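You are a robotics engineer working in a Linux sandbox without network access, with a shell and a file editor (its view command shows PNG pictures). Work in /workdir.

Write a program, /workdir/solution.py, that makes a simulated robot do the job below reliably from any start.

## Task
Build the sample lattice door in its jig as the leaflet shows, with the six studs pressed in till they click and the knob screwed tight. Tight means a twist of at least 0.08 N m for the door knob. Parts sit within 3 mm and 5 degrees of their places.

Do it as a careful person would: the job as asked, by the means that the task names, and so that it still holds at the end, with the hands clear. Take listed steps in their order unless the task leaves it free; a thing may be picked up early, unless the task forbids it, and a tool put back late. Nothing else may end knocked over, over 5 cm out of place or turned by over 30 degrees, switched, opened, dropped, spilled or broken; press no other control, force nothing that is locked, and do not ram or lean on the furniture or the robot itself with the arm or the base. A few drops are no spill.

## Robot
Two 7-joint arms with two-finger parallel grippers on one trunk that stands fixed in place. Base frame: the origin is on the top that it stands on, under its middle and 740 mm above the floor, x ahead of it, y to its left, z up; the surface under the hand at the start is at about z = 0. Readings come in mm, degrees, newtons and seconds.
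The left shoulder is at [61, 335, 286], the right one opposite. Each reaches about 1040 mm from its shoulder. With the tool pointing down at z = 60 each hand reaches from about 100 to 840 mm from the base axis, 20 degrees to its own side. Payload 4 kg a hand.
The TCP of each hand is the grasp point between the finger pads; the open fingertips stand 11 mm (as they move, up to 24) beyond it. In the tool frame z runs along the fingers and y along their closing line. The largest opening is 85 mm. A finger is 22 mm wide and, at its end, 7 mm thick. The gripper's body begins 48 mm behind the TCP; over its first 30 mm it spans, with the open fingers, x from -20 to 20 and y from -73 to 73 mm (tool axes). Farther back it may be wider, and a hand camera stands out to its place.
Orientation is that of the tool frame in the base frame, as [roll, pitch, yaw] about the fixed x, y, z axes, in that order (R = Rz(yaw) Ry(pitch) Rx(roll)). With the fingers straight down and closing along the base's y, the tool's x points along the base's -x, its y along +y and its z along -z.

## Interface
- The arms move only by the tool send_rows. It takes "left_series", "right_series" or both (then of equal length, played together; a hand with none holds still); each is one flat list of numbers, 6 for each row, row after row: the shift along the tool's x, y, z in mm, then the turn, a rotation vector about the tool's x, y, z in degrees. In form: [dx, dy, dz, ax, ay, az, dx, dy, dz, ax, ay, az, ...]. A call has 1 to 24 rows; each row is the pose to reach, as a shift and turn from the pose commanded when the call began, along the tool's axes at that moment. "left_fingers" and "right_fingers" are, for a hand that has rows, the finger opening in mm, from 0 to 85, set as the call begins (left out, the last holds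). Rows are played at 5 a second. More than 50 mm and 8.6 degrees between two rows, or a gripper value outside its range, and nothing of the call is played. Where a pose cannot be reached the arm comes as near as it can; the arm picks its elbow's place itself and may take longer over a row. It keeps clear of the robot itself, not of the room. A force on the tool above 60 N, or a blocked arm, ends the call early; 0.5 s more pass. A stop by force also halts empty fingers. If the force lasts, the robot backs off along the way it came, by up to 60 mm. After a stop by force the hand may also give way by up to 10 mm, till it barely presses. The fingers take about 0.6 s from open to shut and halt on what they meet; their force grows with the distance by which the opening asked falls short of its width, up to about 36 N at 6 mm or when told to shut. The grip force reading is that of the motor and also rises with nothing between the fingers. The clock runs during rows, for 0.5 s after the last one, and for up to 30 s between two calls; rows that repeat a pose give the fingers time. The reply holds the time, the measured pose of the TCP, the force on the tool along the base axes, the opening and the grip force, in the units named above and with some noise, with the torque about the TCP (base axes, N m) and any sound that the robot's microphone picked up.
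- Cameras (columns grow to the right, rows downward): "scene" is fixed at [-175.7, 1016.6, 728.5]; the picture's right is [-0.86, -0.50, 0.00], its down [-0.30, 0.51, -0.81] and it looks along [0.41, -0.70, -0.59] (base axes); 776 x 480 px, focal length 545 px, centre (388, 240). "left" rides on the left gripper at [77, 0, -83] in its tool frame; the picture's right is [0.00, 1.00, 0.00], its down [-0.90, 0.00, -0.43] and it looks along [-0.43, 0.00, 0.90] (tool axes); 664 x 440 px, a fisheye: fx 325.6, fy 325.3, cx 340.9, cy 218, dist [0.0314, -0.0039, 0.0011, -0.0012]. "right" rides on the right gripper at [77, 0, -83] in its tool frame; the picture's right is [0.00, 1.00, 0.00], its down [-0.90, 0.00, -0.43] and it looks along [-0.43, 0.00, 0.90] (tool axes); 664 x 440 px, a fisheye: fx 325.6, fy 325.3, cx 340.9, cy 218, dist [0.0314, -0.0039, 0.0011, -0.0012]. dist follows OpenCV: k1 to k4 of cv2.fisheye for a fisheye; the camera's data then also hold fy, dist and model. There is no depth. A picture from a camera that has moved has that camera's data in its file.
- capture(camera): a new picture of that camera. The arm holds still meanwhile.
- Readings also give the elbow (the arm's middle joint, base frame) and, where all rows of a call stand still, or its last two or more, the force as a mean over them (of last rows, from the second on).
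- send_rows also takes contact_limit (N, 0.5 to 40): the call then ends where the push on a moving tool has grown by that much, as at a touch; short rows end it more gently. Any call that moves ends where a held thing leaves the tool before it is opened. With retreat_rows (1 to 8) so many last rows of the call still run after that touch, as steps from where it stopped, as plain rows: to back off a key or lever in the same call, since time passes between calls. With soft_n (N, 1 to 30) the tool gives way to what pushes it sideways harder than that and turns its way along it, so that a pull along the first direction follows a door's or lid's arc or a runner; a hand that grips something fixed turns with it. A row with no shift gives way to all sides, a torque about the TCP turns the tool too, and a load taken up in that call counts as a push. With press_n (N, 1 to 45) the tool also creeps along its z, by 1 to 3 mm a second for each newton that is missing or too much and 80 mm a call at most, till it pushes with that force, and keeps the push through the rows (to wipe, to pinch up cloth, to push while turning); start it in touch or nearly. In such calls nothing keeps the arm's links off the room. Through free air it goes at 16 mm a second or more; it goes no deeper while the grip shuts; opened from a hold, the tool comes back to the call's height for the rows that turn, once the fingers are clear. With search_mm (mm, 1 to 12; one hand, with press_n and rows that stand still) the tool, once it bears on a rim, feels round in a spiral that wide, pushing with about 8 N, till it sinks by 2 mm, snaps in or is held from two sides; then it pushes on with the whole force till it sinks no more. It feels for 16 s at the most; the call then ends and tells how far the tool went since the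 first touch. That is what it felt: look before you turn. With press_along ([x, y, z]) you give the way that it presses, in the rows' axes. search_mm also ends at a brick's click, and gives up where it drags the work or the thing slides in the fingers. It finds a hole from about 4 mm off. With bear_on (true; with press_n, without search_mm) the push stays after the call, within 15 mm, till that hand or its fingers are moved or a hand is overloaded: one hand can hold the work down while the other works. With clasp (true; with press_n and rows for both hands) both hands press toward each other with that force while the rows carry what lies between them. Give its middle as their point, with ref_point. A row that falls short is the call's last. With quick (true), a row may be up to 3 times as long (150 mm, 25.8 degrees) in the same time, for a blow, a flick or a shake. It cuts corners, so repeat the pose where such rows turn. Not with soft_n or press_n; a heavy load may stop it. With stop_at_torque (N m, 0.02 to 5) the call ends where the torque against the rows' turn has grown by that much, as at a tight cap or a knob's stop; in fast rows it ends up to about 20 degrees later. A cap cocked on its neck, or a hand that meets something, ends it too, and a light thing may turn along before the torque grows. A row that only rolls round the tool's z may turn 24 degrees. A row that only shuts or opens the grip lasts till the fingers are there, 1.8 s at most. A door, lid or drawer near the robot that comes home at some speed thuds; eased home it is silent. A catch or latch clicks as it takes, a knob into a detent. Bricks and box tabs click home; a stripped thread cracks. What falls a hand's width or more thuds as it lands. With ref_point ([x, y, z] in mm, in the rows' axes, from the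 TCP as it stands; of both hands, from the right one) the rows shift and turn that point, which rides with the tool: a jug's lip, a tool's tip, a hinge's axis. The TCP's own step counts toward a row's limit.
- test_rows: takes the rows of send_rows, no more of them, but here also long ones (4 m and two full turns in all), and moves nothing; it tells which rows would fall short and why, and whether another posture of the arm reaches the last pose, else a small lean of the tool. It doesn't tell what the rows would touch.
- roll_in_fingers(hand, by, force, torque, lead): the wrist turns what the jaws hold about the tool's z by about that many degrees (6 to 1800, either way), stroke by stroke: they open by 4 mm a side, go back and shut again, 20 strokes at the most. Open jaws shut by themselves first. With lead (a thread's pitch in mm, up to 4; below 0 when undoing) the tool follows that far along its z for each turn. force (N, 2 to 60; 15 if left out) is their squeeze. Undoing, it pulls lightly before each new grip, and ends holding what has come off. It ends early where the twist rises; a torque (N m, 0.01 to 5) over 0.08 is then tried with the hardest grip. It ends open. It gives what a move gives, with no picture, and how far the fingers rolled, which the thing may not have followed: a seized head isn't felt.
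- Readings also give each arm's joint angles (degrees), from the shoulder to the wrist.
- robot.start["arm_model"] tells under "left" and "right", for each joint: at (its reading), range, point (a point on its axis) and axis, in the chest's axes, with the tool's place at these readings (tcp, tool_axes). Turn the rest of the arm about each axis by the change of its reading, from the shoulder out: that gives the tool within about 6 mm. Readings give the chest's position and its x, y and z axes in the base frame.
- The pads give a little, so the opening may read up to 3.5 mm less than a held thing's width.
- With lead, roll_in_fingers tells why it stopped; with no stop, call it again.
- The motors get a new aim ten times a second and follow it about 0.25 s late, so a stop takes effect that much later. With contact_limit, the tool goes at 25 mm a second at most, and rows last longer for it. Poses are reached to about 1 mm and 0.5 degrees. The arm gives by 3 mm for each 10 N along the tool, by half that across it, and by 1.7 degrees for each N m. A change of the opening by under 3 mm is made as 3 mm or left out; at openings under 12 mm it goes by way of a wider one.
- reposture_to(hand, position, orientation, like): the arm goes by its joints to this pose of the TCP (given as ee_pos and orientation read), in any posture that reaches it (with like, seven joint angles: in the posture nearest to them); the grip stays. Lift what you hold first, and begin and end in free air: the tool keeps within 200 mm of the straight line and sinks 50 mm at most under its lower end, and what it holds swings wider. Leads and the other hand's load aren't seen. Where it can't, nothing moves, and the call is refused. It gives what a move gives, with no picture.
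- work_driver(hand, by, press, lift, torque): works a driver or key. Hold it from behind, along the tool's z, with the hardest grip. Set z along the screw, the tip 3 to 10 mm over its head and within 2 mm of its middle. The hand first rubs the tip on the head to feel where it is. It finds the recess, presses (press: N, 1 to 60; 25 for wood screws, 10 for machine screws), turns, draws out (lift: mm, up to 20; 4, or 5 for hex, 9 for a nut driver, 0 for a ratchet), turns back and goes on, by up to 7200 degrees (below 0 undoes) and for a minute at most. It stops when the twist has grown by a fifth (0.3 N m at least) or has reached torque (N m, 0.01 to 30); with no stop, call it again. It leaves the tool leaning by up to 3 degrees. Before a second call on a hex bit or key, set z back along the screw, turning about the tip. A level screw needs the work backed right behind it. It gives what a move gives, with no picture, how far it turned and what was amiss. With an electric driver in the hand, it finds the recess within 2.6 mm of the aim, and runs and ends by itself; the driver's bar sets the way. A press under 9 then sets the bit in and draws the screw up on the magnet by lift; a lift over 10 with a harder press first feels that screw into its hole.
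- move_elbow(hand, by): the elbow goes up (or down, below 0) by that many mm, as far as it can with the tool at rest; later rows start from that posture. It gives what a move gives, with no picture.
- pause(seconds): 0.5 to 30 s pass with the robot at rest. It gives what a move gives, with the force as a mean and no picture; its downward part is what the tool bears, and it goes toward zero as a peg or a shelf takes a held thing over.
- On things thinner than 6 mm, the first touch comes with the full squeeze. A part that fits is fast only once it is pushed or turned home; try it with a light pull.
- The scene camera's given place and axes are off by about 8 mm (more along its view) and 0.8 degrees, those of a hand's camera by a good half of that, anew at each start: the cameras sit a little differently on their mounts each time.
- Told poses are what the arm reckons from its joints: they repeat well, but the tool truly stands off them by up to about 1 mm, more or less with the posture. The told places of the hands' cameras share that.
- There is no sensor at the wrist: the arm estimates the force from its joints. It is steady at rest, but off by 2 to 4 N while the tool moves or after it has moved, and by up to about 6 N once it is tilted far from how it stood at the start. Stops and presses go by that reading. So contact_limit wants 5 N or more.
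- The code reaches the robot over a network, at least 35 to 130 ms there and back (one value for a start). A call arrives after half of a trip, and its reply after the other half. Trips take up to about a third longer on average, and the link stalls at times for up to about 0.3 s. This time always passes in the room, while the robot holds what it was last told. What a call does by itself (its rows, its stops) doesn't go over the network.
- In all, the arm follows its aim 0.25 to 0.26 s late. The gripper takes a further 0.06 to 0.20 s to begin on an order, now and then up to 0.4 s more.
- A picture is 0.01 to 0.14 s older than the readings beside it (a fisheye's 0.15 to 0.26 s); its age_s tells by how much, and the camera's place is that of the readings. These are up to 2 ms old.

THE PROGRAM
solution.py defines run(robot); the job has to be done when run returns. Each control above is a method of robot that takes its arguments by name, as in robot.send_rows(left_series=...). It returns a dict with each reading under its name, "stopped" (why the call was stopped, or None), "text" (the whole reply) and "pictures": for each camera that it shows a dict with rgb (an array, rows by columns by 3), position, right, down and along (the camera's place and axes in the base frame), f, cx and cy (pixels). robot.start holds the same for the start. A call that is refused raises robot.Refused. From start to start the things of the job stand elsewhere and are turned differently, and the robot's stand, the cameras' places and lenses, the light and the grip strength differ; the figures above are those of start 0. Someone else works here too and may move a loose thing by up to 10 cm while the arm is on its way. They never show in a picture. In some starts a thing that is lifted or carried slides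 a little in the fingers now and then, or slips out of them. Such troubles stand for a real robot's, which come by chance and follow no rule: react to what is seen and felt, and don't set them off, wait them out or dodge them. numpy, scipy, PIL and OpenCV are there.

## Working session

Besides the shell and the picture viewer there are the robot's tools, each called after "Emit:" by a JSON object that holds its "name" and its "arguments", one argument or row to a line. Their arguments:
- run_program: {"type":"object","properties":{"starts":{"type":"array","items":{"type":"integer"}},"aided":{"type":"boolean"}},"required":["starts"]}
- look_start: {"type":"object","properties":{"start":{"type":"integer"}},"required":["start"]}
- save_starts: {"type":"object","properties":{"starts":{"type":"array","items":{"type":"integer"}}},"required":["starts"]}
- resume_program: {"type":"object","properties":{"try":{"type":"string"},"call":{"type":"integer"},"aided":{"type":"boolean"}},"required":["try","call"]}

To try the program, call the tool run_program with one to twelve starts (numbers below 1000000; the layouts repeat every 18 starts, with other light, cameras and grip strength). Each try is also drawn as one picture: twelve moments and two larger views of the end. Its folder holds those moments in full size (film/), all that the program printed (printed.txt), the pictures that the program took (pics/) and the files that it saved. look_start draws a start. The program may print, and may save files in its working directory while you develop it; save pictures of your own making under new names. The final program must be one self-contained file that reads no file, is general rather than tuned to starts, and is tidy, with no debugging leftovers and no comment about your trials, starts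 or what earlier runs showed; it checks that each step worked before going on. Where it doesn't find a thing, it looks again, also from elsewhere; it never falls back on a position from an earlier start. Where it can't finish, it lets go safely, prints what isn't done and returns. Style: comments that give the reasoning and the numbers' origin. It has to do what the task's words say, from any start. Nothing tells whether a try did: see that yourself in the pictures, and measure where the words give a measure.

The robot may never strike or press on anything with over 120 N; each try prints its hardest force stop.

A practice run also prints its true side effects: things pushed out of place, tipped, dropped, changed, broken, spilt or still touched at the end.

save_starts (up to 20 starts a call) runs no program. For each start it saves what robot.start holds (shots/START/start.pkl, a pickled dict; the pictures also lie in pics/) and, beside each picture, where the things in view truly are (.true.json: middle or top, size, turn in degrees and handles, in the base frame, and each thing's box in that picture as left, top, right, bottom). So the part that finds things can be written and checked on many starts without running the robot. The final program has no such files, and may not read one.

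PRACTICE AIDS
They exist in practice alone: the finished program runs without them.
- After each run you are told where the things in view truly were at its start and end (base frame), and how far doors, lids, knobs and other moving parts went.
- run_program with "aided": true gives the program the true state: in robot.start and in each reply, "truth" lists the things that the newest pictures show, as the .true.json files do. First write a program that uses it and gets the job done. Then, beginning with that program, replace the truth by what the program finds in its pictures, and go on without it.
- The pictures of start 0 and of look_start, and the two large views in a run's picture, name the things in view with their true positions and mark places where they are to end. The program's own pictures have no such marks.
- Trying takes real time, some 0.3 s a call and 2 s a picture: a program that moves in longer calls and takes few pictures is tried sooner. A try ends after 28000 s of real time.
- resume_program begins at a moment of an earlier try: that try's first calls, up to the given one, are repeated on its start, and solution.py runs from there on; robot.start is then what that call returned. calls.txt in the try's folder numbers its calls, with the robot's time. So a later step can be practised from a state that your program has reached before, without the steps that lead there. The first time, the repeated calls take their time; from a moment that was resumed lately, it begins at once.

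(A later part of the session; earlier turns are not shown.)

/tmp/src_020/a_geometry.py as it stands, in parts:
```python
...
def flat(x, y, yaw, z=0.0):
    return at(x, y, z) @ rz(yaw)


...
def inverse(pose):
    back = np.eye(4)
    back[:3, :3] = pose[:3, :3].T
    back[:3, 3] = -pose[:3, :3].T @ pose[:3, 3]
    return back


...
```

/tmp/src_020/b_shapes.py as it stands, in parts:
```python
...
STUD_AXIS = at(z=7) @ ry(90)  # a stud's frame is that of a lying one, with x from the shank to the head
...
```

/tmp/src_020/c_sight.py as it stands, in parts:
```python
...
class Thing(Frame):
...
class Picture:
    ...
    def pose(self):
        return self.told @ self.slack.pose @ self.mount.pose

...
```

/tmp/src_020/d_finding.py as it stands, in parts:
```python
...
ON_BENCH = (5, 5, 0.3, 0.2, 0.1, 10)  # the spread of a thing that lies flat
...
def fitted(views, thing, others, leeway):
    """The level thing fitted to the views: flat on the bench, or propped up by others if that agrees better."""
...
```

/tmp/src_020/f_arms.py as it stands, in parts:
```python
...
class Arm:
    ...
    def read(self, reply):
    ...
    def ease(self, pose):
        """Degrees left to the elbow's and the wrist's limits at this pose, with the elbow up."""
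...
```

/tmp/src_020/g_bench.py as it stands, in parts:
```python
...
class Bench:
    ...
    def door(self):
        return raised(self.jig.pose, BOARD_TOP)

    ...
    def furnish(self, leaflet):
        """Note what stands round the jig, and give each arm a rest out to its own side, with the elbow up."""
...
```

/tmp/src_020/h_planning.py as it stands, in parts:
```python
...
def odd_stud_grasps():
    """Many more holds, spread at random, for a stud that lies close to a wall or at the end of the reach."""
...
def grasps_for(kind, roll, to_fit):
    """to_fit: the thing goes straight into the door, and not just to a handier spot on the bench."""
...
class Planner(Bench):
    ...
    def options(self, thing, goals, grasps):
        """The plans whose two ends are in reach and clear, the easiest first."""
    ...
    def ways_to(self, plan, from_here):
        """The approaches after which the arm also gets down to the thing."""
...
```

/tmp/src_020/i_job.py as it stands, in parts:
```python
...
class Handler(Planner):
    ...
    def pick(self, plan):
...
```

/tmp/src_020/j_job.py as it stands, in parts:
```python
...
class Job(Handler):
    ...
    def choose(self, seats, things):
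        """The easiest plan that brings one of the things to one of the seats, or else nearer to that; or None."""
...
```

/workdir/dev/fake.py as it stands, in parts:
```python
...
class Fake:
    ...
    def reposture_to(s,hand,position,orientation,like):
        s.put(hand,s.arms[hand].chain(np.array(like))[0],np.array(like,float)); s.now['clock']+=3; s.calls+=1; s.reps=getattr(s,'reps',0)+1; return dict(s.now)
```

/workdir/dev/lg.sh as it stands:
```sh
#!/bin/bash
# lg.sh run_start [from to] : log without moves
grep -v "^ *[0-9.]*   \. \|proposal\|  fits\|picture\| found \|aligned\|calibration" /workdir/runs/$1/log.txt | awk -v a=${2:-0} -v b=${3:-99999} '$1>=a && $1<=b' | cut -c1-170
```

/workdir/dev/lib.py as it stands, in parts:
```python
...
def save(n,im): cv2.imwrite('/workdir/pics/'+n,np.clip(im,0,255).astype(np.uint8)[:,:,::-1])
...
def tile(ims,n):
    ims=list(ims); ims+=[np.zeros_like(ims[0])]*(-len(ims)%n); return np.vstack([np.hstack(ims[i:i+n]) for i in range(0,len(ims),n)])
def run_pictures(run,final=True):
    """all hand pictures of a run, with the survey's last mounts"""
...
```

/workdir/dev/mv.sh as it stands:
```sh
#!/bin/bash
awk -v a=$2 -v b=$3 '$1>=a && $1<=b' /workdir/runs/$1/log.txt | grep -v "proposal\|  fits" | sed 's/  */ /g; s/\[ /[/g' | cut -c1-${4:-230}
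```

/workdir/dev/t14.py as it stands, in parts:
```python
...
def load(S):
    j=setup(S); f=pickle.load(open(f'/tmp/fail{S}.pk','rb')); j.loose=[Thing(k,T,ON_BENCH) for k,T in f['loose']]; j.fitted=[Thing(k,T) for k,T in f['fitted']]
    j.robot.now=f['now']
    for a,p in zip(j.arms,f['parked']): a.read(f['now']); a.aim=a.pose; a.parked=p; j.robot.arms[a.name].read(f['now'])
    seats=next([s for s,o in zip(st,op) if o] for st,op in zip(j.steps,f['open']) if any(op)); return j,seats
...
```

```bash
cd /workdir/dev && cat > t50.py <<'E'
# reproduce the stud by the leaflet
from fake import *
sol.trace=lambda *a:None; sol.trace_move=sol.dump=lambda *a:None
st=pickle.load(open('../runs/020_start31/state.pk','rb')); r=Fake(13); j=Job(r)
j.jig=Thing('jig',st['jig']); j.furnish(st['leaflet']); j.loose=[Thing(k,T,ON_BENCH) for k,T in st['loose'] if 'stile' not in k and 'rail' not in k and k!='stud']
for a in j.arms: r.reposture_to(a.name,0,0,a.rest); a.read(r.now); a.aim=a.pose; a.parked=True
for seats in j.steps[:2]:
    for s in seats: s.thing=Thing(s.kind,j.door@s.pose); j.fitted.append(s.thing)
stud=Thing('stud',flat(562.4,459.9,-29),ON_BENCH); j.loose.append(stud); j.due=j.steps[2]
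o=j.options(stud,[stud.pose],grasps_for('stud',0,False)); print(len(o),[round(c) for c,p in o[:10]])
o2=j.options(stud,[stud.pose],odd_stud_grasps()); print(len(odd_stud_grasps()),len(o2),[round(c) for c,p in o2[:40]])
for c,p in o2[:40]:
    print(round(c),p.grasp.width,p.opening,p.pick[:3,2],p.pick[:3,0],round(p.arm.ease(p.pick)),len(j.ways_to(p,True)))
t=time.time(); p=j.choose(j.steps[2][-1:],[stud]); print(p,time.time()-t)
E
python3 t50.py; bash lg.sh 020_start30 150 1200
```

```text
2 [52, 66]
3842 112 [46, 50, 50, 51, 53, 54, 61, 61, 62, 62, 64, 66, 67, 68, 69, 69, 69, 69, 70, 70, 70, 70, 70, 70, 70, 70, 70, 70, 71, 71, 71, 71, 71, 71, 71, 71, 72, 72, 72, 72]
46 14.96165329372705 26.96165329372705 [ 0.2 -0.3 -0.9] [-0.6  0.7 -0.3] 21 2
50 14.492041946075759 26.49204194607576 [ 0.4 -0.4 -0.8] [-0.6  0.6 -0.5] 21 2
50 14.52476838668459 26.524768386684592 [ 0.3 -0.3 -0.9] [-0.7  0.6 -0.4] 17 2
51 14.997260808769246 26.997260808769248 [ 0.3 -0.4 -0.9] [-0.5  0.7 -0.5] 25 2
53 15.029748196706224 27.029748196706223 [ 0.2 -0.2 -1. ] [-0.6  0.8 -0.3] 21 2
54 14.020939549851475 26.020939549851477 [ 0.5 -0.3 -0.8] [-0.6  0.5 -0.6] 19 2
61 27 39 [-0.1 -0.3 -1. ] [ 0.3  0.9 -0.3] 43 2
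61 14.084914463037038 26.084914463037038 [ 0.5 -0.4 -0.8] [ 0.6 -0.5  0.6] 21 0
62 14.231898129276994 26.231898129276992 [ 0.4 -0.4 -0.8] [ 0.6 -0.5  0.6] 20 1
62 27 39 [-0.1 -0.3 -0.9] [ 0.3  0.9 -0.4] 51 2
64 27 39 [-0.  -0.2 -1. ] [ 0.2  1.  -0.2] 36 2
66 27 39 [-0.1 -0.2 -1. ] [ 0.3  0.9 -0.2] 40 2
67 27 39 [-0.1 -0.2 -1. ] [-0.2 -0.9  0.2] 39 2
68 5.6 17.6 [ 0.2 -0.1 -1. ] [-0.9  0.5 -0.2] 13 2
69 27 39 [-0.1 -0.3 -0.9] [ 0.3  0.9 -0.4] 50 2
69 5.6 17.6 [ 0.2 -0.1 -1. ] [-0.9  0.5 -0.2] 12 2
69 27 39 [-0.  -0.2 -1. ] [-0.2 -1.   0.2] 36 2
69 14.775145504896042 26.77514550489604 [ 0.5 -0.5 -0.7] [ 0.5 -0.5  0.7] 35 2
70 5.6 17.6 [ 0.1 -0.1 -1. ] [-0.8  0.5 -0.2] 15 2
70 5.6 17.6 [ 0.2 -0.1 -1. ] [-0.8  0.5 -0.2] 14 2
70 27 39 [-0.1 -0.3 -0.9] [ 0.2  0.9 -0.3] 45 2
70 27 39 [-0.  -0.1 -1. ] [-0.1 -1.   0.1] 32 2
70 27 39 [-0.1 -0.3 -1. ] [ 0.2  0.9 -0.3] 42 2
70 14.329842287611422 20.32984228761142 [ 0.5 -0.4 -0.8] [ 0.6 -0.5  0.7] 26 1
70 14.536004772986729 26.53600477298673 [ 0.5 -0.5 -0.8] [-0.5  0.5 -0.7] 29 2
70 27 39 [-0.  -0.2 -1. ] [-0.2 -1.   0.2] 35 2
70 5.6 17.6 [ 0.1 -0.1 -1. ] [-0.8  0.5 -0.2] 15 2
70 5.6 17.6 [ 0.1 -0.1 -1. ] [-0.8  0.5 -0.2] 16 2
71 15.604390077512326 27.604390077512328 [ 0.3 -0.5 -0.8] [ 0.4 -0.7  0.6] 35 2
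71 5.6 17.6 [ 0.2 -0.1 -1. ] [-0.8  0.5 -0.2] 14 2
71 5.6 17.6 [ 0.1 -0.1 -1. ] [-0.8  0.5 -0.2] 15 2
71 27 39 [-0.  -0.1 -1. ] [ 0.   1.  -0.1] 32 2
71 5.6 17.6 [ 0.1 -0.1 -1. ] [-0.8  0.6 -0.2] 16 2
71 5.6 17.6 [ 0.2 -0.1 -1. ] [-0.8  0.5 -0.2] 15 2
71 5.6 17.6 [ 0.1 -0.1 -1. ] [-0.8  0.5 -0.2] 16 2
71 27 39 [-0.  -0.2 -1. ] [-0.1 -1.   0.2] 34 2
72 27 39 [-0.  -0.2 -1. ] [ 0.2  1.  -0.2] 36 2
72 27 39 [-0.  -0.3 -1. ] [ 0.2  0.9 -0.3] 42 2
72 5.6 17.6 [ 0.1 -0.1 -1. ] [-0.8  0.6 -0.1] 18 2
72 5.6 17.6 [ 0.1 -0.1 -1. ] [-0.8  0.6 -0.2] 16 2
<sol.Plan object at 0x7fcac90c5d30> 8.644519090652466
 165.8 inspected hinge stile 0 [-0.3 -0.3 -0.6 -0.3  0.   0. ] 0.74 16.16
 174.8 gripped 0.74 [-0.2  0.1 -0.  -0.1  0.2  0.1]
 179.1 MISHAP the left arm was stopped: stopped in row 11 (left hand): the held thing left the tool; the commanded pose is now the measured one
 179.1 DROPPED hinge stile [409.8 236.9  55. ]
 219.2 PLAN lock stile right seat [499.5  26.6   0.4] [-0.  -0.  32.4] 25.0
 262.1 inspected lock stile 0 [ 0.4 -0.5 -0.3 -0.2 -0.   0. ] 0.6 8.51
 269.4 gripped 0.46 [-1.9  0.7  0.1 -0.1  0.6  0.4]
 274.6 in hand [0.77, -0.35, 0.51, -0.03, 0.46, -0.05] 0.56 -0.08
 276.6 in hand [0.66, -0.51, 0.75, -0.12, 0.33, -0.11] 0.59 -2.85
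 280.0 lowered -1.81
 289.5 touched -1.24 0
 297.0 touched -1.24 0
 300.9 inspected hinge stile -180 [ 5.9 -4.1 -0.   0.2 -0.   1.9] 0.33 18.69
 303.7 inspected hinge stile -180 [ 3.8 -4.  -0.1  0.4  0.   1.9] 0.34 34.19
 310.6 inspected hinge stile -180 [ 4.9 -4.3  0.   0.3  0.   2. ] 0.32 53.34
 316.6 inspected hinge stile -180 [ 5.5 -4.  -0.2  0.5  0.   1.9] 0.31 52.38
 450.7 inspected hinge stile -180 [ 3.2  4.7  0.5 -0.1 -0.1 -0. ] 0.39 0.03
 457.3 inspected hinge stile -180 [ 2.7  4.8  0.8 -0.1 -0.1 -0. ] 0.41 7.38
 464.1 inspected hinge stile -180 [ 3.9  4.8  0.8 -0.1 -0.   0. ] 0.39 10.07
 469.4 inspected hinge stile -180 [ 3.9  4.8  0.8 -0.1 -0.   0. ] 0.39 10.07
 551.6 inspected hinge stile 0 [ 0.4  0.2  0.7  0.1 -0.1 -0.1] 0.45 6.06
 560.1 touched 8.4 0
 564.5 PLAN hinge stile left seat [453.8 230.5  -0.1] [ 0.   0.  32.4] 0.0
 566.8 inspected hinge stile 90 [-0.4 -5.5  0.1 -0.3  0.   0.2] 0.34 7.53
 572.8 inspected hinge stile 90 [ 0.3 -4.9 -0.2 -0.1  0.1  0.5] 0.31 27.52
 579.7 inspected hinge stile 90 [ 1.1 -4.8 -0.4 -0.1  0.1  0.6] 0.33 32.07
 584.8 inspected hinge stile 90 [ 1.1 -4.8 -0.4 -0.1  0.1  0.6] 0.33 32.07
 659.0 inspected hinge stile -180 [-4.1 -1.   0.4  0.3 -0.   0.1] 0.47 13.22
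 659.0 MISHAP no arm can take a hinge stile to its place
 668.5 inspected hinge stile -180 [-2.9  0.4 -0.1  0.2  0.  -0. ] 0.44 12.68
 668.5 MISHAP no arm can take a hinge stile to its place
 677.9 inspected hinge stile -180 [-0.  -0.4  0.1 -0.1 -0.  -0. ] 0.47 15.44
 677.9 MISHAP no arm can take a hinge stile to its place
 686.8 inspected hinge stile -180 [-1.8  0.2  0.   0.   0.   0. ] 0.43 10.83
 686.8 MISHAP no arm can take a hinge stile to its place
 696.4 inspected hinge stile -180 [-3.5  0.2  0.  -0.3 -0.   0.4] 0.39 10.44
 699.5 inspected hinge stile -180 [-3.5 -0.2  0.1  0.  -0.  -0. ] 0.42 26.37
 705.8 inspected hinge stile -180 [ 1.6  0.2  1.  -1.  -0.  -0.1] 0.37 14.62
 714.0 inspected hinge stile -180 [-2.2  0.3  1.  -1.  -0.  -0.1] 0.36 12.36
 796.6 inspected hinge stile -180 [-0.9 -5.3  0.1  0.1  0.   0.5] 0.43 6.86
 796.6 MISHAP no arm can take a hinge stile to its place
 796.6 PLAN hinge stile left ROLLED [438.2 242.4  -0.1] [-0.   0.8 36.4] 24.0
 801.2 inspected hinge stile -180 [-0.1 -0.5 -0.  -0.   0.  -0.2] 0.46 2.02
 804.4 inspected hinge stile -180 [ 0.1 -0.3 -0.1 -0.  -0.  -0.1] 0.43 5.68
 809.8 inspected hinge stile -180 [ 0.2 -0.3 -0.1 -0.   0.  -0.1] 0.43 14.49
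 815.4 inspected hinge stile 0 [ 0.1  5.8  0.1  0.  -0.   0. ] 0.44 5.13
 819.1 inspected hinge stile 0 [ 0.1  5.9  0.2 -0.  -0.  -0. ] 0.42 3.67
 824.2 inspected hinge stile -180 [ 0.2  4.8  0.4  0.  -0.   0.1] 0.38 0.53
 829.2 inspected hinge stile 0 [-0.2  5.8  0.5  0.  -0.1  0. ] 0.41 3.73
 844.4 PLAN hinge stile left seat [436.8 242.    5.9] [-0.  -0.  32.4] 0.0
 884.2 inspected hinge stile -180 [-1.   7.8 -3.  23.9  0.2 -0.1] 0.56 0.98
 888.2 inspected hinge stile -180 [-0.8  8.4 -3.  23.9  0.2 -0.2] 0.48 0.28
 893.9 inspected hinge stile -180 [-0.2  7.9 -3.1 24.   0.2 -0.1] 0.47 13.62
 908.2 gripped 0.47 [-0.   1.4 -0.7 -0.2 -0.2 -0.2]
 910.0 HAND-OVER [399.2  86.1 130. ] [-19.2   0.   33.9]
 959.0 PLAN hinge stile right seat [484.7  99.3   0. ] [ 0.   0.  32.4] 0.0
 960.8 inspected hinge stile -180 [-1.8 -2.5 -0.  -0.  -0.  -0. ] 0.71 12.12
 968.0 gripped 0.53 [ 0.1  0.3  1.  -0.1 -0.1 -0.1]
 969.6 MISHAP the right arm was stopped: stopped in row 5 (right hand): the held thing left the tool; the commanded pose is now the measured one
 969.6 DROPPED hinge stile [482.5 101.   28.5]
1002.4 PLAN hinge stile right ROLLED [485.7 100.6   0.5] [-8.3  0.8 31.7] 20.0
1030.9 inspected hinge stile -180 [-0.  -0.4 -0.5  0.1  0.  -0.1] 0.58 0.45
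1037.0 inspected hinge stile -180 [ 1.4 -0.1 -0.4  0.1  0.  -0.2] 0.73 20.24
1050.2 gripped 0.74 [ 0.8  0.2  0.2 -0.1  0.1 -0.3]
1052.0 HAND-OVER [355.  152.4 280. ] [25.   0.  32.4]
1111.4 PLAN hinge stile left seat [464.7 159.3   0. ] [ 4.2  0.  33.9] 5.0
1113.2 inspected hinge stile 0 [-0.2 -1.  -0.3  0.   0.1  0. ] 0.67 31.86
1120.4 gripped 0.68 [-0.3 -0.2  0.1  0.2  0.2 -0.1]
1124.0 in hand [0.06, 0.08, 0.17, 0.01, -0.03, 0.05] 0.68 -0.03
1125.8 in hand [0.06, 0.08, 0.1, 0.03, 0.01, -0.02] 0.71 0.0
1127.2 in hand [0.04, 0.08, 0.14, -0.01, -0.04, 0.0] 0.71 0.08
1130.5 lowered -0.21
1139.8 touched -1.14 0
1147.2 touched -0.94 0
1148.5 PLAN kick rail left seat [304.8 464.6   0.8] [ 4.2 -0.  37.9] 5.0
1152.9 inspected head rail 0 [-0.5 -4.8 -0.6  0.  -0.1 -3.9] 0.79 6.51
1159.8 gripped 0.74 [ 1.   0.3  0.3  0.  -0.6 -0.3]
1166.0 in hand [-0.87, -0.05, 0.35, 0.01, -0.31, 0.08] 0.69 0.03
1168.1 in hand [-0.44, -0.05, 0.25, -0.02, -0.2, 0.1] 0.74 -0.05
1169.6 in hand [-0.36, -0.02, 0.21, -0.04, -0.13, 0.12] 0.74 -0.03
1173.3 lowered -0.31
1182.4 touched -0.94 0
1189.3 touched -1.14 0
1190.7 PLAN lock rail left seat [277.8 521.5   0. ] [ 4.2 -0.  37.9] 5.0
```

```bash
cd /workdir/dev && grep -E "picture|fits|found|gone" ../runs/020_start30/log.txt | awk '$1>170 && $1<320' | cut -c1-170; grep -E "picture" ../runs/020_start30/log.txt | awk '$1>440 && $1<910' | tr '\n' ';' | sed 's/  */ /g'
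```

```text
 174.8   picture 18 left
 183.1   picture 19 left
 185.2   picture 20 left
 185.2    fits [('hing', 0, -27, 0.32), ('hing', 0, -52, 0.27)]
 185.2    fits [('hing', 0, -29, 0.29), ('hing', 0, -35, 0.3)]
 185.2    fits [('hing', 0, -40, 0.2), ('hing', 0, -52, 0.19)]
 185.2    fits [('hing', 0, -30, 0.32), ('hing', 0, -58, 0.25)]
 185.2    fits [('hing', 0, -30, 0.29), ('hing', 0, -36, 0.3)]
 185.2    fits [('hing', 0, -46, 0.27), ('hing', 0, -54, 0.23)]
 185.2    fits [('hing', 0, -36, 0.23), ('hing', 0, -50, 0.22)]
 185.2    fits [('hing', 0, -23, 0.29), ('hing', 0, -30, 0.31)]
 185.2    fits [('hing', -180, -4, 0.3), ('hing', -180, -16, 0.29), ('hing', -90, -40, 0.26), ('hing', 0, -47, 0.21)]
 185.2    fits [('hing', -180, -1, 0.39), ('hing', -180, -6, 0.37), ('hing', 0, -25, 0.32), ('hing', 90, -26, 0.33)]
 185.2    fits [('hing', -180, -3, 0.39), ('hing', -180, -13, 0.37), ('hing', 0, -30, 0.29), ('hing', -90, -32, 0.32)]
 185.2    fits [('hing', -180, 4, 0.4), ('hing', -180, -7, 0.37), ('hing', 90, -20, 0.37), ('hing', 0, -30, 0.31)]
 185.2    fits [('hing', 90, -56, 0.28), ('hing', 90, -57, 0.24)]
 185.2    fits [('hing', 90, -46, 0.21), ('hing', 90, -52, 0.27)]
 185.2    fits [('hing', 90, -56, 0.26), ('hing', 90, -86, 0.17)]
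 185.2    fits [('hing', 90, -37, 0.33), ('hing', 90, -81, 0.22)]
 185.2    fits [('hing', 90, -49, 0.25), ('hing', 90, -72, 0.22)]
 185.2    fits [('hing', 90, -42, 0.35), ('hing', 90, -84, 0.22)]
 185.2    fits [('hing', 90, -53, 0.23), ('hing', 90, -79, 0.21)]
 185.2    fits [('hing', 90, -45, 0.32), ('hing', 90, -84, 0.21)]
 185.2    fits [('hing', -180, 18, 0.29), ('hing', -180, -6, 0.22), ('hing', 90, -45, 0.27), ('hing', -90, -49, 0.26)]
 185.2    fits [('hing', -180, -20, 0.29), ('hing', -180, -38, 0.3), ('hing', 90, -42, 0.34), ('hing', -90, -55, 0.29)]
 185.2    fits [('hing', -180, -20, 0.29), ('hing', -180, -39, 0.29), ('hing', 90, -59, 0.26), ('hing', -90, -59, 0.27)]
 185.2    fits [('hing', 0, -14, 0.39), ('hing', -180, -24, 0.22), ('hing', -180, -25, 0.26), ('hing', 90, -37, 0.27)]
 185.2    fits [('hing', -90, -32, 0.32), ('hing', -90, -58, 0.28)]
 185.2    fits [('hing', -90, -30, 0.33), ('hing', -90, -69, 0.2)]
 185.2    fits [('hing', -90, -41, 0.24), ('hing', -90, -50, 0.28)]
 185.2    fits [('hing', -90, -16, 0.34), ('hing', -90, -63, 0.2)]
 185.2    fits [('hing', -90, -45, 0.25), ('hing', -90, -81, 0.21)]
 185.2    fits [('hing', -90, -44, 0.25), ('hing', -90, -82, 0.22)]
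 185.2    fits [('hing', -90, -44, 0.29), ('hing', -90, -65, 0.24)]
 185.2    fits [('hing', -90, -53, 0.22), ('hing', -90, -79, 0.2)]
 185.2    fits [('hing', -180, 3, 0.29), ('hing', -180, -9, 0.32), ('hing', 0, -36, 0.22), ('hing', 90, -37, 0.31)]
 185.2    fits [('hing', -180, 3, 0.39), ('hing', -180, -7, 0.36), ('hing', -90, -30, 0.33), ('hing', 90, -43, 0.25)]
 185.2    fits [('hing', -180, 4, 0.4), ('hing', -180, -6, 0.37), ('hing', 0, -30, 0.32), ('hing', -90, -31, 0.32)]
 185.2    fits [('hing', -180, 4, 0.4), ('hing', -180, -6, 0.37), ('hing', 90, -24, 0.34), ('hing', 0, -27, 0.31)]
 185.2    fits [('hing', -180, 6, 0.43), ('hing', -180, -6, 0.38)]
 185.2    fits [('hing', -180, 2, 0.39), ('hing', -180, -8, 0.35)]
 185.2    fits [('hing', -180, 4, 0.39), ('hing', -180, -6, 0.38)]
 185.2    fits [('hing', -180, -4, 0.29), ('hing', -180, -15, 0.29)]
 185.2    fits [('hing', -180, -7, 0.34), ('hing', -180, -20, 0.37)]
 185.2    fits [('hing', -180, -8, 0.26), ('hing', -180, -24, 0.32)]
 185.2    fits [('hing', -180, -15, 0.25), ('hing', -180, -39, 0.25)]
 185.2    fits [('hing', -180, 1, 0.42), ('hing', -180, -16, 0.37)]
 185.2    fits [('hing', -180, 4, 0.41), ('hing', -180, -6, 0.37), ('hing', 90, -24, 0.34), ('hing', 0, -26, 0.32)]
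 185.2    fits [('hing', -180, 4, 0.39), ('hing', -180, -5, 0.38), ('hing', 0, -26, 0.32), ('hing', -90, -32, 0.32)]
 185.2    fits [('hing', -180, -3, 0.38), ('hing', -180, -25, 0.33), ('hing', -90, -30, 0.32), ('hing', 90, -35, 0.31)]
 185.2    fits [('hing', -180, 4, 0.4), ('hing', -180, -7, 0.37), ('hing', 90, -20, 0.37), ('hing', 0, -31, 0.29)]
 217.1   picture 21 left
 219.2   picture 22 left
 219.2    fits [('hing', 0, 15, 0.43), ('hing', 0, 6, 0.35)]
 219.2    fits [('hing', 0, -8, 0.27), ('hing', 0, -18, 0.26)]
 219.2    fits [('hing', 0, 1, 0.3), ('hing', 0, -1, 0.37)]
 219.2    fits [('hing', 0, 1, 0.29), ('hing', 0, -4, 0.32)]
 219.2    fits [('hing', 0, 14, 0.43), ('hing', 0, 5, 0.35)]
 219.2    fits [('hing', 0, 1, 0.33), ('hing', 0, -15, 0.29)]
 219.2    fits [('hing', 0, 1, 0.29), ('hing', 0, -23, 0.2)]
 219.2    fits [('hing', 0, -42, 0.33), ('hing', 0, -56, 0.31)]
 219.2    fits [('hing', -180, 37, 0.35), ('hing', -180, 27, 0.47), ('hing', 90, 25, 0.46), ('hing', 90, 22, 0.32)]
 219.2    fits [('hing', -180, 37, 0.36), ('hing', -180, 28, 0.49), ('hing', 90, 26, 0.47), ('hing', 90, 21, 0.31)]
 219.2    fits [('hing', -180, 26, 0.58), ('hing', -90, 19, 0.4), ('hing', 90, 13, 0.19), ('hing', 90, 10, 0.33)]
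 219.2    fits [('hing', -180, 38, 0.36), ('hing', 90, 28, 0.48), ('hing', -180, 28, 0.49), ('hing', -90, 22, 0.38)]
 219.2    fits [('hing', 90, -6, 0.23), ('hing', 90, -37, 0.28)]
 219.2    fits [('hing', 90, -17, 0.2), ('hing', 90, -24, 0.39)]
 219.2    fits [('hing', 90, -24, 0.18), ('hing', 90, -32, 0.31)]
 219.2    fits [('hing', 90, -17, 0.38), ('hing', 90, -25, 0.28)]
 219.2    fits [('hing', 90, 18, 0.24), ('hing', 90, 12, 0.34)]
 219.2    fits [('hing', 90, 4, 0.2), ('hing', 90, -20, 0.27)]
 219.2    fits [('hing', 90, -1, 0.48), ('hing', 90, -8, 0.42)]
 219.2    fits [('hing', 90, -20, 0.35), ('hing', 90, -32, 0.26)]
 219.2    fits [('hing', -180, 40, 0.49), ('hing', -180, 30, 0.61), ('hing', 90, 20, 0.24), ('hing', -90, 17, 0.4)]
 219.2    fits [('hing', -180, 9, 0.42), ('hing', 90, 6, 0.3), ('hing', -90, 5, 0.42), ('hing', -180, 1, 0.5)]
 219.2    fits [('hing', -180, 21, 0.56), ('hing', 0, 18, 0.44), ('hing', -180, 13, 0.51), ('hing', 90, 3, 0.48)]
 219.2    fits [('hing', -180, 39, 0.49), ('hing', -90, 34, 0.42), ('hing', -180, 30, 0.61), ('hing', 90, 18, 0.42)]
 219.2    fits [('hing', -90, 11, 0.41), ('hing', -90, -21, 0.22)]
 219.2    fits [('hing', -90, 2, 0.33), ('hing', -90, -17, 0.27)]
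 219.2    fits [('hing', -90, -24, 0.24), ('hing', -90, -51, 0.23)]
 219.2    fits [('hing', -90, -15, 0.31), ('hing', -90, -32, 0.31)]
 219.2    fits [('hing', -90, -11, 0.33), ('hing', -90, -32, 0.25)]
 219.2    fits [('hing', -90, -18, 0.31), ('hing', -90, -35, 0.3)]
 219.2    fits [('hing', -90, -4, 0.34), ('hing', -90, -27, 0.24)]
 219.2    fits [('hing', -90, -7, 0.33), ('hing', -90, -33, 0.18)]
 219.2    fits [('hing', -90, 12, 0.41), ('hing', 90, 9, 0.4), ('hing', -180, 6, 0.44), ('hing', -180, 0, 0.41)]
 219.2    fits [('hing', -180, 7, 0.44), ('hing', 90, 7, 0.37), ('hing', -90, 6, 0.35), ('hing', 0, 2, 0.4)]
 219.2    fits [('hing', -180, 8, 0.44), ('hing', -180, 1, 0.41), ('hing', -90, -4, 0.34), ('hing', 90, -9, 0.05)]
 219.2    fits [('hing', -90, 11, 0.41), ('hing', 90, 9, 0.4), ('hing', -180, 6, 0.44), ('hing', -180, 0, 0.41)]
 219.2    fits [('hing', -180, 38, 0.31), ('hing', -180, 26, 0.43)]
 219.2    fits [('hing', -180, -29, 0.38), ('hing', -180, -33, 0.31)]
 219.2    fits [('hing', -180, 45, 0.64), ('hing', -180, 36, 0.6)]
 219.2    fits [('hing', -180, 25, 0.6), ('hing', -180, 8, 0.46)]
 219.2    fits [('hing', -180, -38, 0.27), ('hing', -180, -50, 0.23)]
 219.2    fits [('hing', -180, -19, 0.45), ('hing', -180, -34, 0.38)]
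 219.2    fits [('hing', -180, 14, 0.41), ('hing', -180, 6, 0.4)]
 219.2    fits [('hing', -180, -42, 0.38), ('hing', -180, -54, 0.36)]
 219.2    fits [('hing', -180, 43, 0.63), ('hing', -180, 36, 0.6), ('hing', 90, 28, 0.49), ('hing', 90, 7, 0.11)]
 219.2    fits [('hing', -180, 36, 0.28), ('hing', 90, 28, 0.47), ('hing', -180, 25, 0.42), ('hing', -90, 16, 0.39)]
 219.2    fits [('hing', -180, 27, 0.6), ('hing', -90, 14, 0.39), ('hing', -180, 13, 0.48), ('hing', 90, 10, 0.2)]
 219.2    fits [('hing', -180, 42, 0.63), ('hing', -180, 36, 0.61), ('hing', 90, 27, 0.5), ('hing', 90, 8, 0.18)]
 219.2 found hinge stile [548.7 251.8  -0.1] -88.7 0.55 -180
 262.1   picture 23 right
 262.1    fits [('hing', -180, -3, 0.45), ('hing', -180, -4, 0.42)]
 262.1    fits [('lock', 0, 42, 0.6), ('hing', 0, 34, 0.56), ('hing', 0, -2, 0.36), ('lock', 0, -2, 0.37)]
 269.4   picture 24 right
 274.6   picture 25 right
 276.6   picture 26 right
 300.9   picture 27 right
 300.9    fits [('munt', 0, 0, 0.0)]
 300.9    fits [('hing', -180, 9, 0.33), ('hing', -180, -10, 0.25), ('hing', 0, -17, 0.21), ('hing', -90, -19, 0.31)]
 303.7   picture 28 right
 303.7    fits [('hing', -180, 18, 0.34), ('hing', -180, -16, 0.27), ('hing', 0, -34, 0.22), ('hing', -90, -35, 0.31)]
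 310.6   picture 29 right
 310.6    fits [('hing', -180, 33, 0.32), ('hing', -180, -21, 0.27), ('hing', 0, -44, 0.23), ('hing', -90, -52, 0.29)]
 316.6   picture 30 right
 316.6    fits [('hing', -180, 13, 0.31), ('hing', -180, -39, 0.26), ('hing', -90, -74, 0.29), ('hing', 0, -81, 0.21)]
 450.7 picture 37 left; 457.3 picture 38 left; 464.1 picture 39 left; 469.4 picture 40 left; 473.6 picture 41 left; 475.8 picture 42 left; 508.1 picture 43 left; 511.0 picture 44 left; 543.0 picture 45 left; 551.6 picture 46 left; 566.8 picture 47 left; 572.8 picture 48 left; 579.7 picture 49 left; 584.8 picture 50 left; 589.0 picture 51 left; 591.0 picture 52 left; 622.8 picture 53 left; 625.1 picture 54 left; 659.0 picture 55 left; 668.5 picture 56 left; 677.9 picture 57 left; 686.8 picture 58 left; 696.4 picture 59 left; 699.5 picture 60 left; 705.8 picture 61 left; 714.0 picture 62 left; 720.4 picture 63 left; 722.0 picture 64 left; 753.7 picture 65 left; 755.3 picture 66 left; 787.8 picture 67 left; 796.6 picture 68 left; 801.2 picture 69 left; 804.4 picture 70 left; 809.8 picture 71 left; 815.4 picture 72 left; 819.1 picture 73 left; 824.2 picture 74 left; 829.2 picture 75 left; 833.3 picture 76 left; 844.4 picture 77 left; 884.2 picture 78 left; 888.2 picture 79 left; 893.9 picture 80 left; 908.2 picture 81 left;
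```

```bash
cd /workdir/dev && cat > t44.py <<'E'
from lib import *
run=sys.argv[1]; P=run_pictures(run); n=len(sys.argv[2:])
save('p.png',tile([P[int(n)-1]().rgb for n in sys.argv[2:]],2 if n<5 else 3))
E
python3 t44.py 020_start30 19 20 22 37 47 78; sed -n 30,60p lib.py
```

```text
    try: M=dict(zip(HANDS,pickle.load(open(d+'/state.pk','rb'))['mounts']))
    except Exception: M={p[0]:p[3] for p in P}
    M={h:Frame(m) for h,m in M.items()}
    return [lambda f=f,p=p:Picture(data(f),M[p[0]],p[1]) for f,p in zip(fs,P)]
```

View /workdir/pics/p.png

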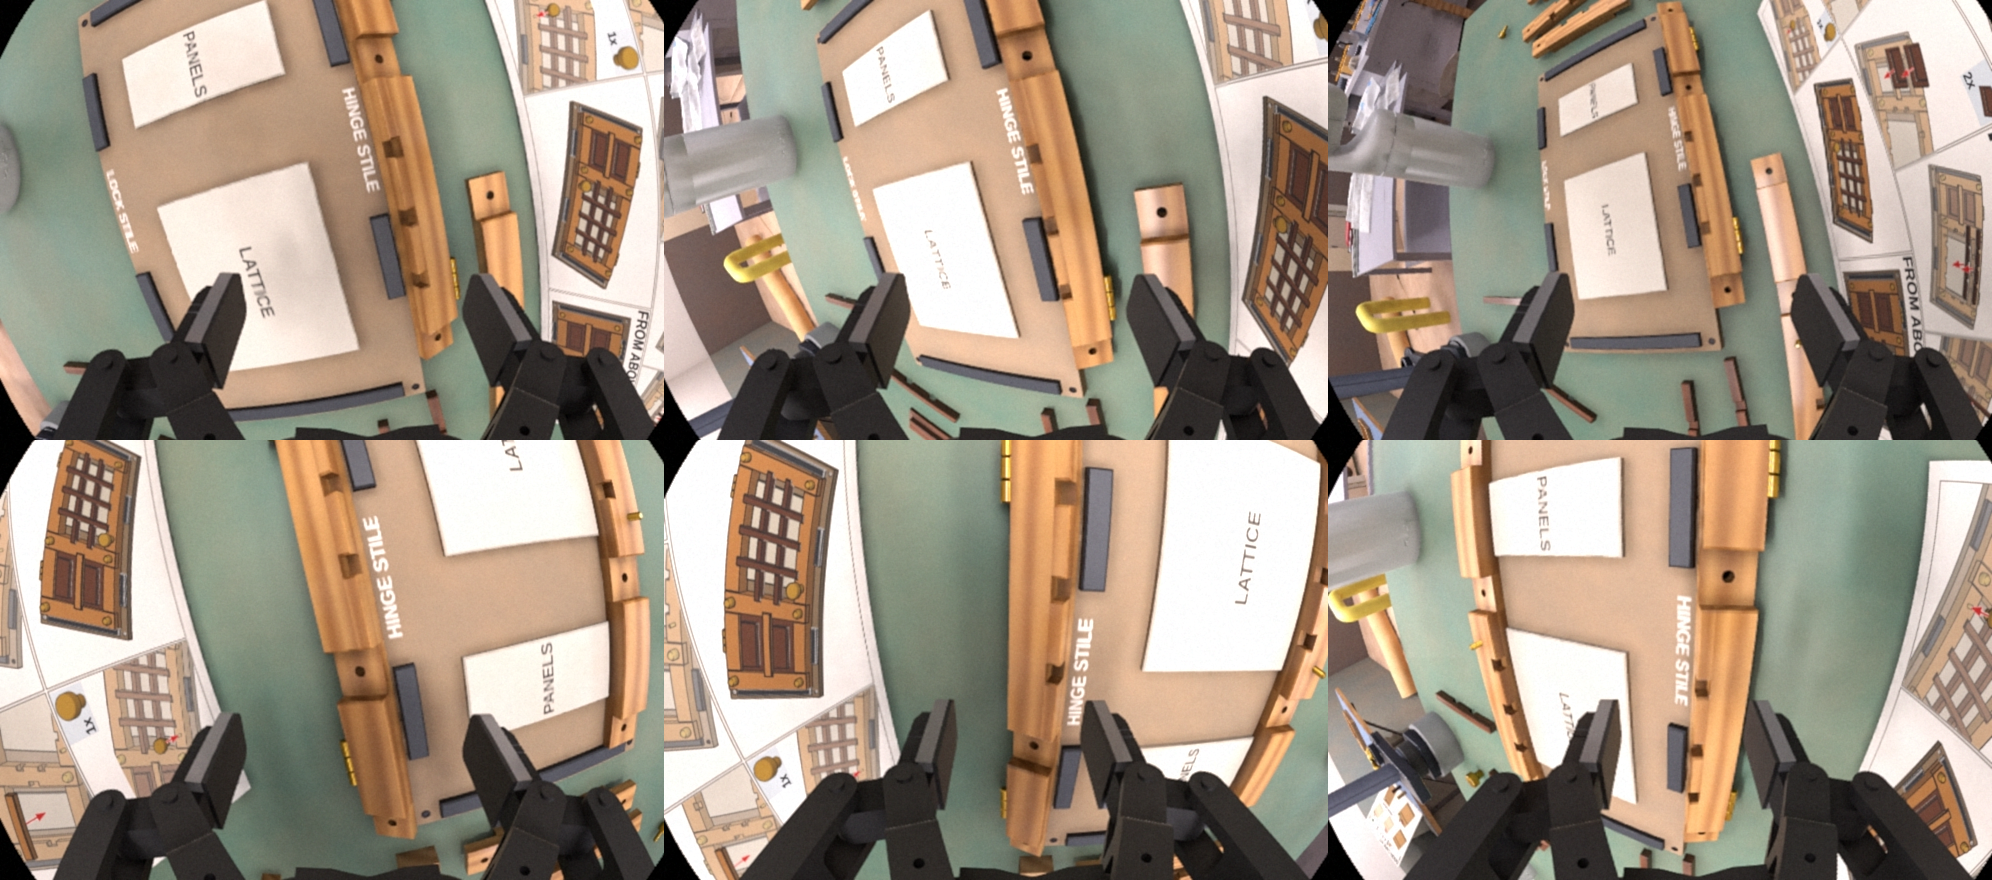

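```bash
cd /workdir/dev && bash mv.sh 020_start31 800 900 200 | head -20; cat > t50.py <<'E'
# reproduce the stud by the leaflet
from fake import *
sol.trace=lambda *a:None; sol.trace_move=sol.dump=lambda *a:None
st=pickle.load(open('../runs/020_start31/state.pk','rb')); r=Fake(13); j=Job(r)
j.jig=Thing('jig',st['jig']); j.furnish(st['leaflet']); j.loose=[Thing(k,T,ON_BENCH) for k,T in st['loose'] if 'stile' not in k and 'rail' not in k and k!='stud']
for a in j.arms: r.reposture_to(a.name,0,0,a.rest); a.read(r.now); a.aim=a.pose; a.parked=True
for seats in j.steps[:2]:
    for s in seats: s.thing=Thing(s.kind,j.door@s.pose); j.fitted.append(s.thing)
stud=Thing('stud',flat(562.5,460.4,-29.3),ON_BENCH); j.loose.append(stud); j.due=j.steps[2]
for i in range(6):
  base=list(j.fitted); j.fitted+= [Thing('stud',j.door@s.pose@inverse(STUD_AXIS)) for s in j.due if s is not j.due[i]]
  t=time.time(); p=j.choose(j.steps[2][i:i+1],[stud]); print(i,(j.door@j.due[i].pose)[:3,3],p and (p.grasp.width,p.goal[:3,3]),time.time()-t); j.fitted=base
E
python3 t50.py
```

```text
 801.7 . l [269.6 249.5 55. ] d [-0.1 -0.4 0.1] 0.3 F [0.1 3.9 -1.4] w 13.5 {'contact': 6} [53 72 30 91 -7 93 -152] 
 801.7 lowered 0.18
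 801.7 picture 66 left
 801.7 aligned [-0.16, -0.04, 0.27, 0.12, -0.17, 0.11]
 801.7 in hand [0.0, -0.0, 0.0, 0.0, -0.0, 0.0] 0.0 0.27
 803.5 . l [269.6 249.4 55.2] d [-0.1 -0.5 0.3] 0.3 F [0.1 4. -0.7] w 23.7 {'left_fi': 23.6} [53 72 30 91 -7 93 -152] 
 804.9 . l [270. 249.9 71.1] d [0.3 -0. 0.2] 0.3 F [1.2 3.8 -0.9] w 23.7 [53 70 31 92 -6 94 -152] 
 805.9 . l [269.9 249.5 84.3] d [0.2 -0.4 -0. ] 0.2 F [-1.2 3.3 -0.9] w 50.4 {'left_fi': 50.0} [54 68 32 92 -5 94 -152] 
 805.9 picture 67 left
 805.9 aligned [-0.24, -0.56, -0.11, -0.01, -0.16, 0.21]
 805.9 misfit stud [0.85, 0.15, -0.14, -0.02, 0.24, -0.33] 0.98 0.71
 805.9 PLAN stud left detour [562.7 459.6 0.1] [-3. 2.8 28.5] 32.03
 825.8 . l [561.8 463.3 83.3] d [0.3 -0.1 -0.2] 0.3 F [1.2 -0.6 -1.3] w 50.4 {'left_fi': 50.0} [-16 41 16 97 -42 48 -71] 
 825.8 picture 68 left
 825.8 inspected stud 0 [0.8 0.3 -0.1 -0. 0. 1.1] 0.74 35.07
 861.7 . l [493. 476.5 83.7] d [-0.4 0.5 0.2] 0.2 F [0.7 2.1 -0.5] w 85.2 {'left_fi': 85.0} [-42 43 -25 96 7 51 68] 
 865.1 . l [591.9 507.3 91.9] d [-0.3 -0.6 0.1] 0.2 F [1.3 1.4 0.4] w 85.2 {'left_fi': 85.0} [-40 59 -40 63 25 76 125] 
 865.1 picture 69 left
 865.1 inspected stud 0 [-1.3 0.3 0. -0. -0. -0.4] 0.73 24.34
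 865.1 MISHAP no arm can take a stud to its place
0 [396.  376.8  32.2] (np.float64(14.96165329372705), array([364.9, 460.8,   0. ])) 11.405943632125854
1 [396.2 265.8  32.2] (np.float64(14.96165329372705), array([344.9, 460.8,   0. ])) 7.2047483921051025
2 [396.5  64.8  32.2] (np.float64(14.96165329372705), array([504.8, 521. ,   0. ])) 8.96462607383728
3 [254.  376.6  32.2] (np.float64(14.96165329372705), array([364.8, 520.8,   0. ])) 8.398519515991211
4 [254.2 265.6  32.2] (np.float64(14.96165329372705), array([324.9, 460.7,   0. ])) 13.822640180587769
5 [254.5  64.6  32.2] (np.float64(14.96165329372705), array([324.9, 460.7,   0. ])) 7.916086435317993
```

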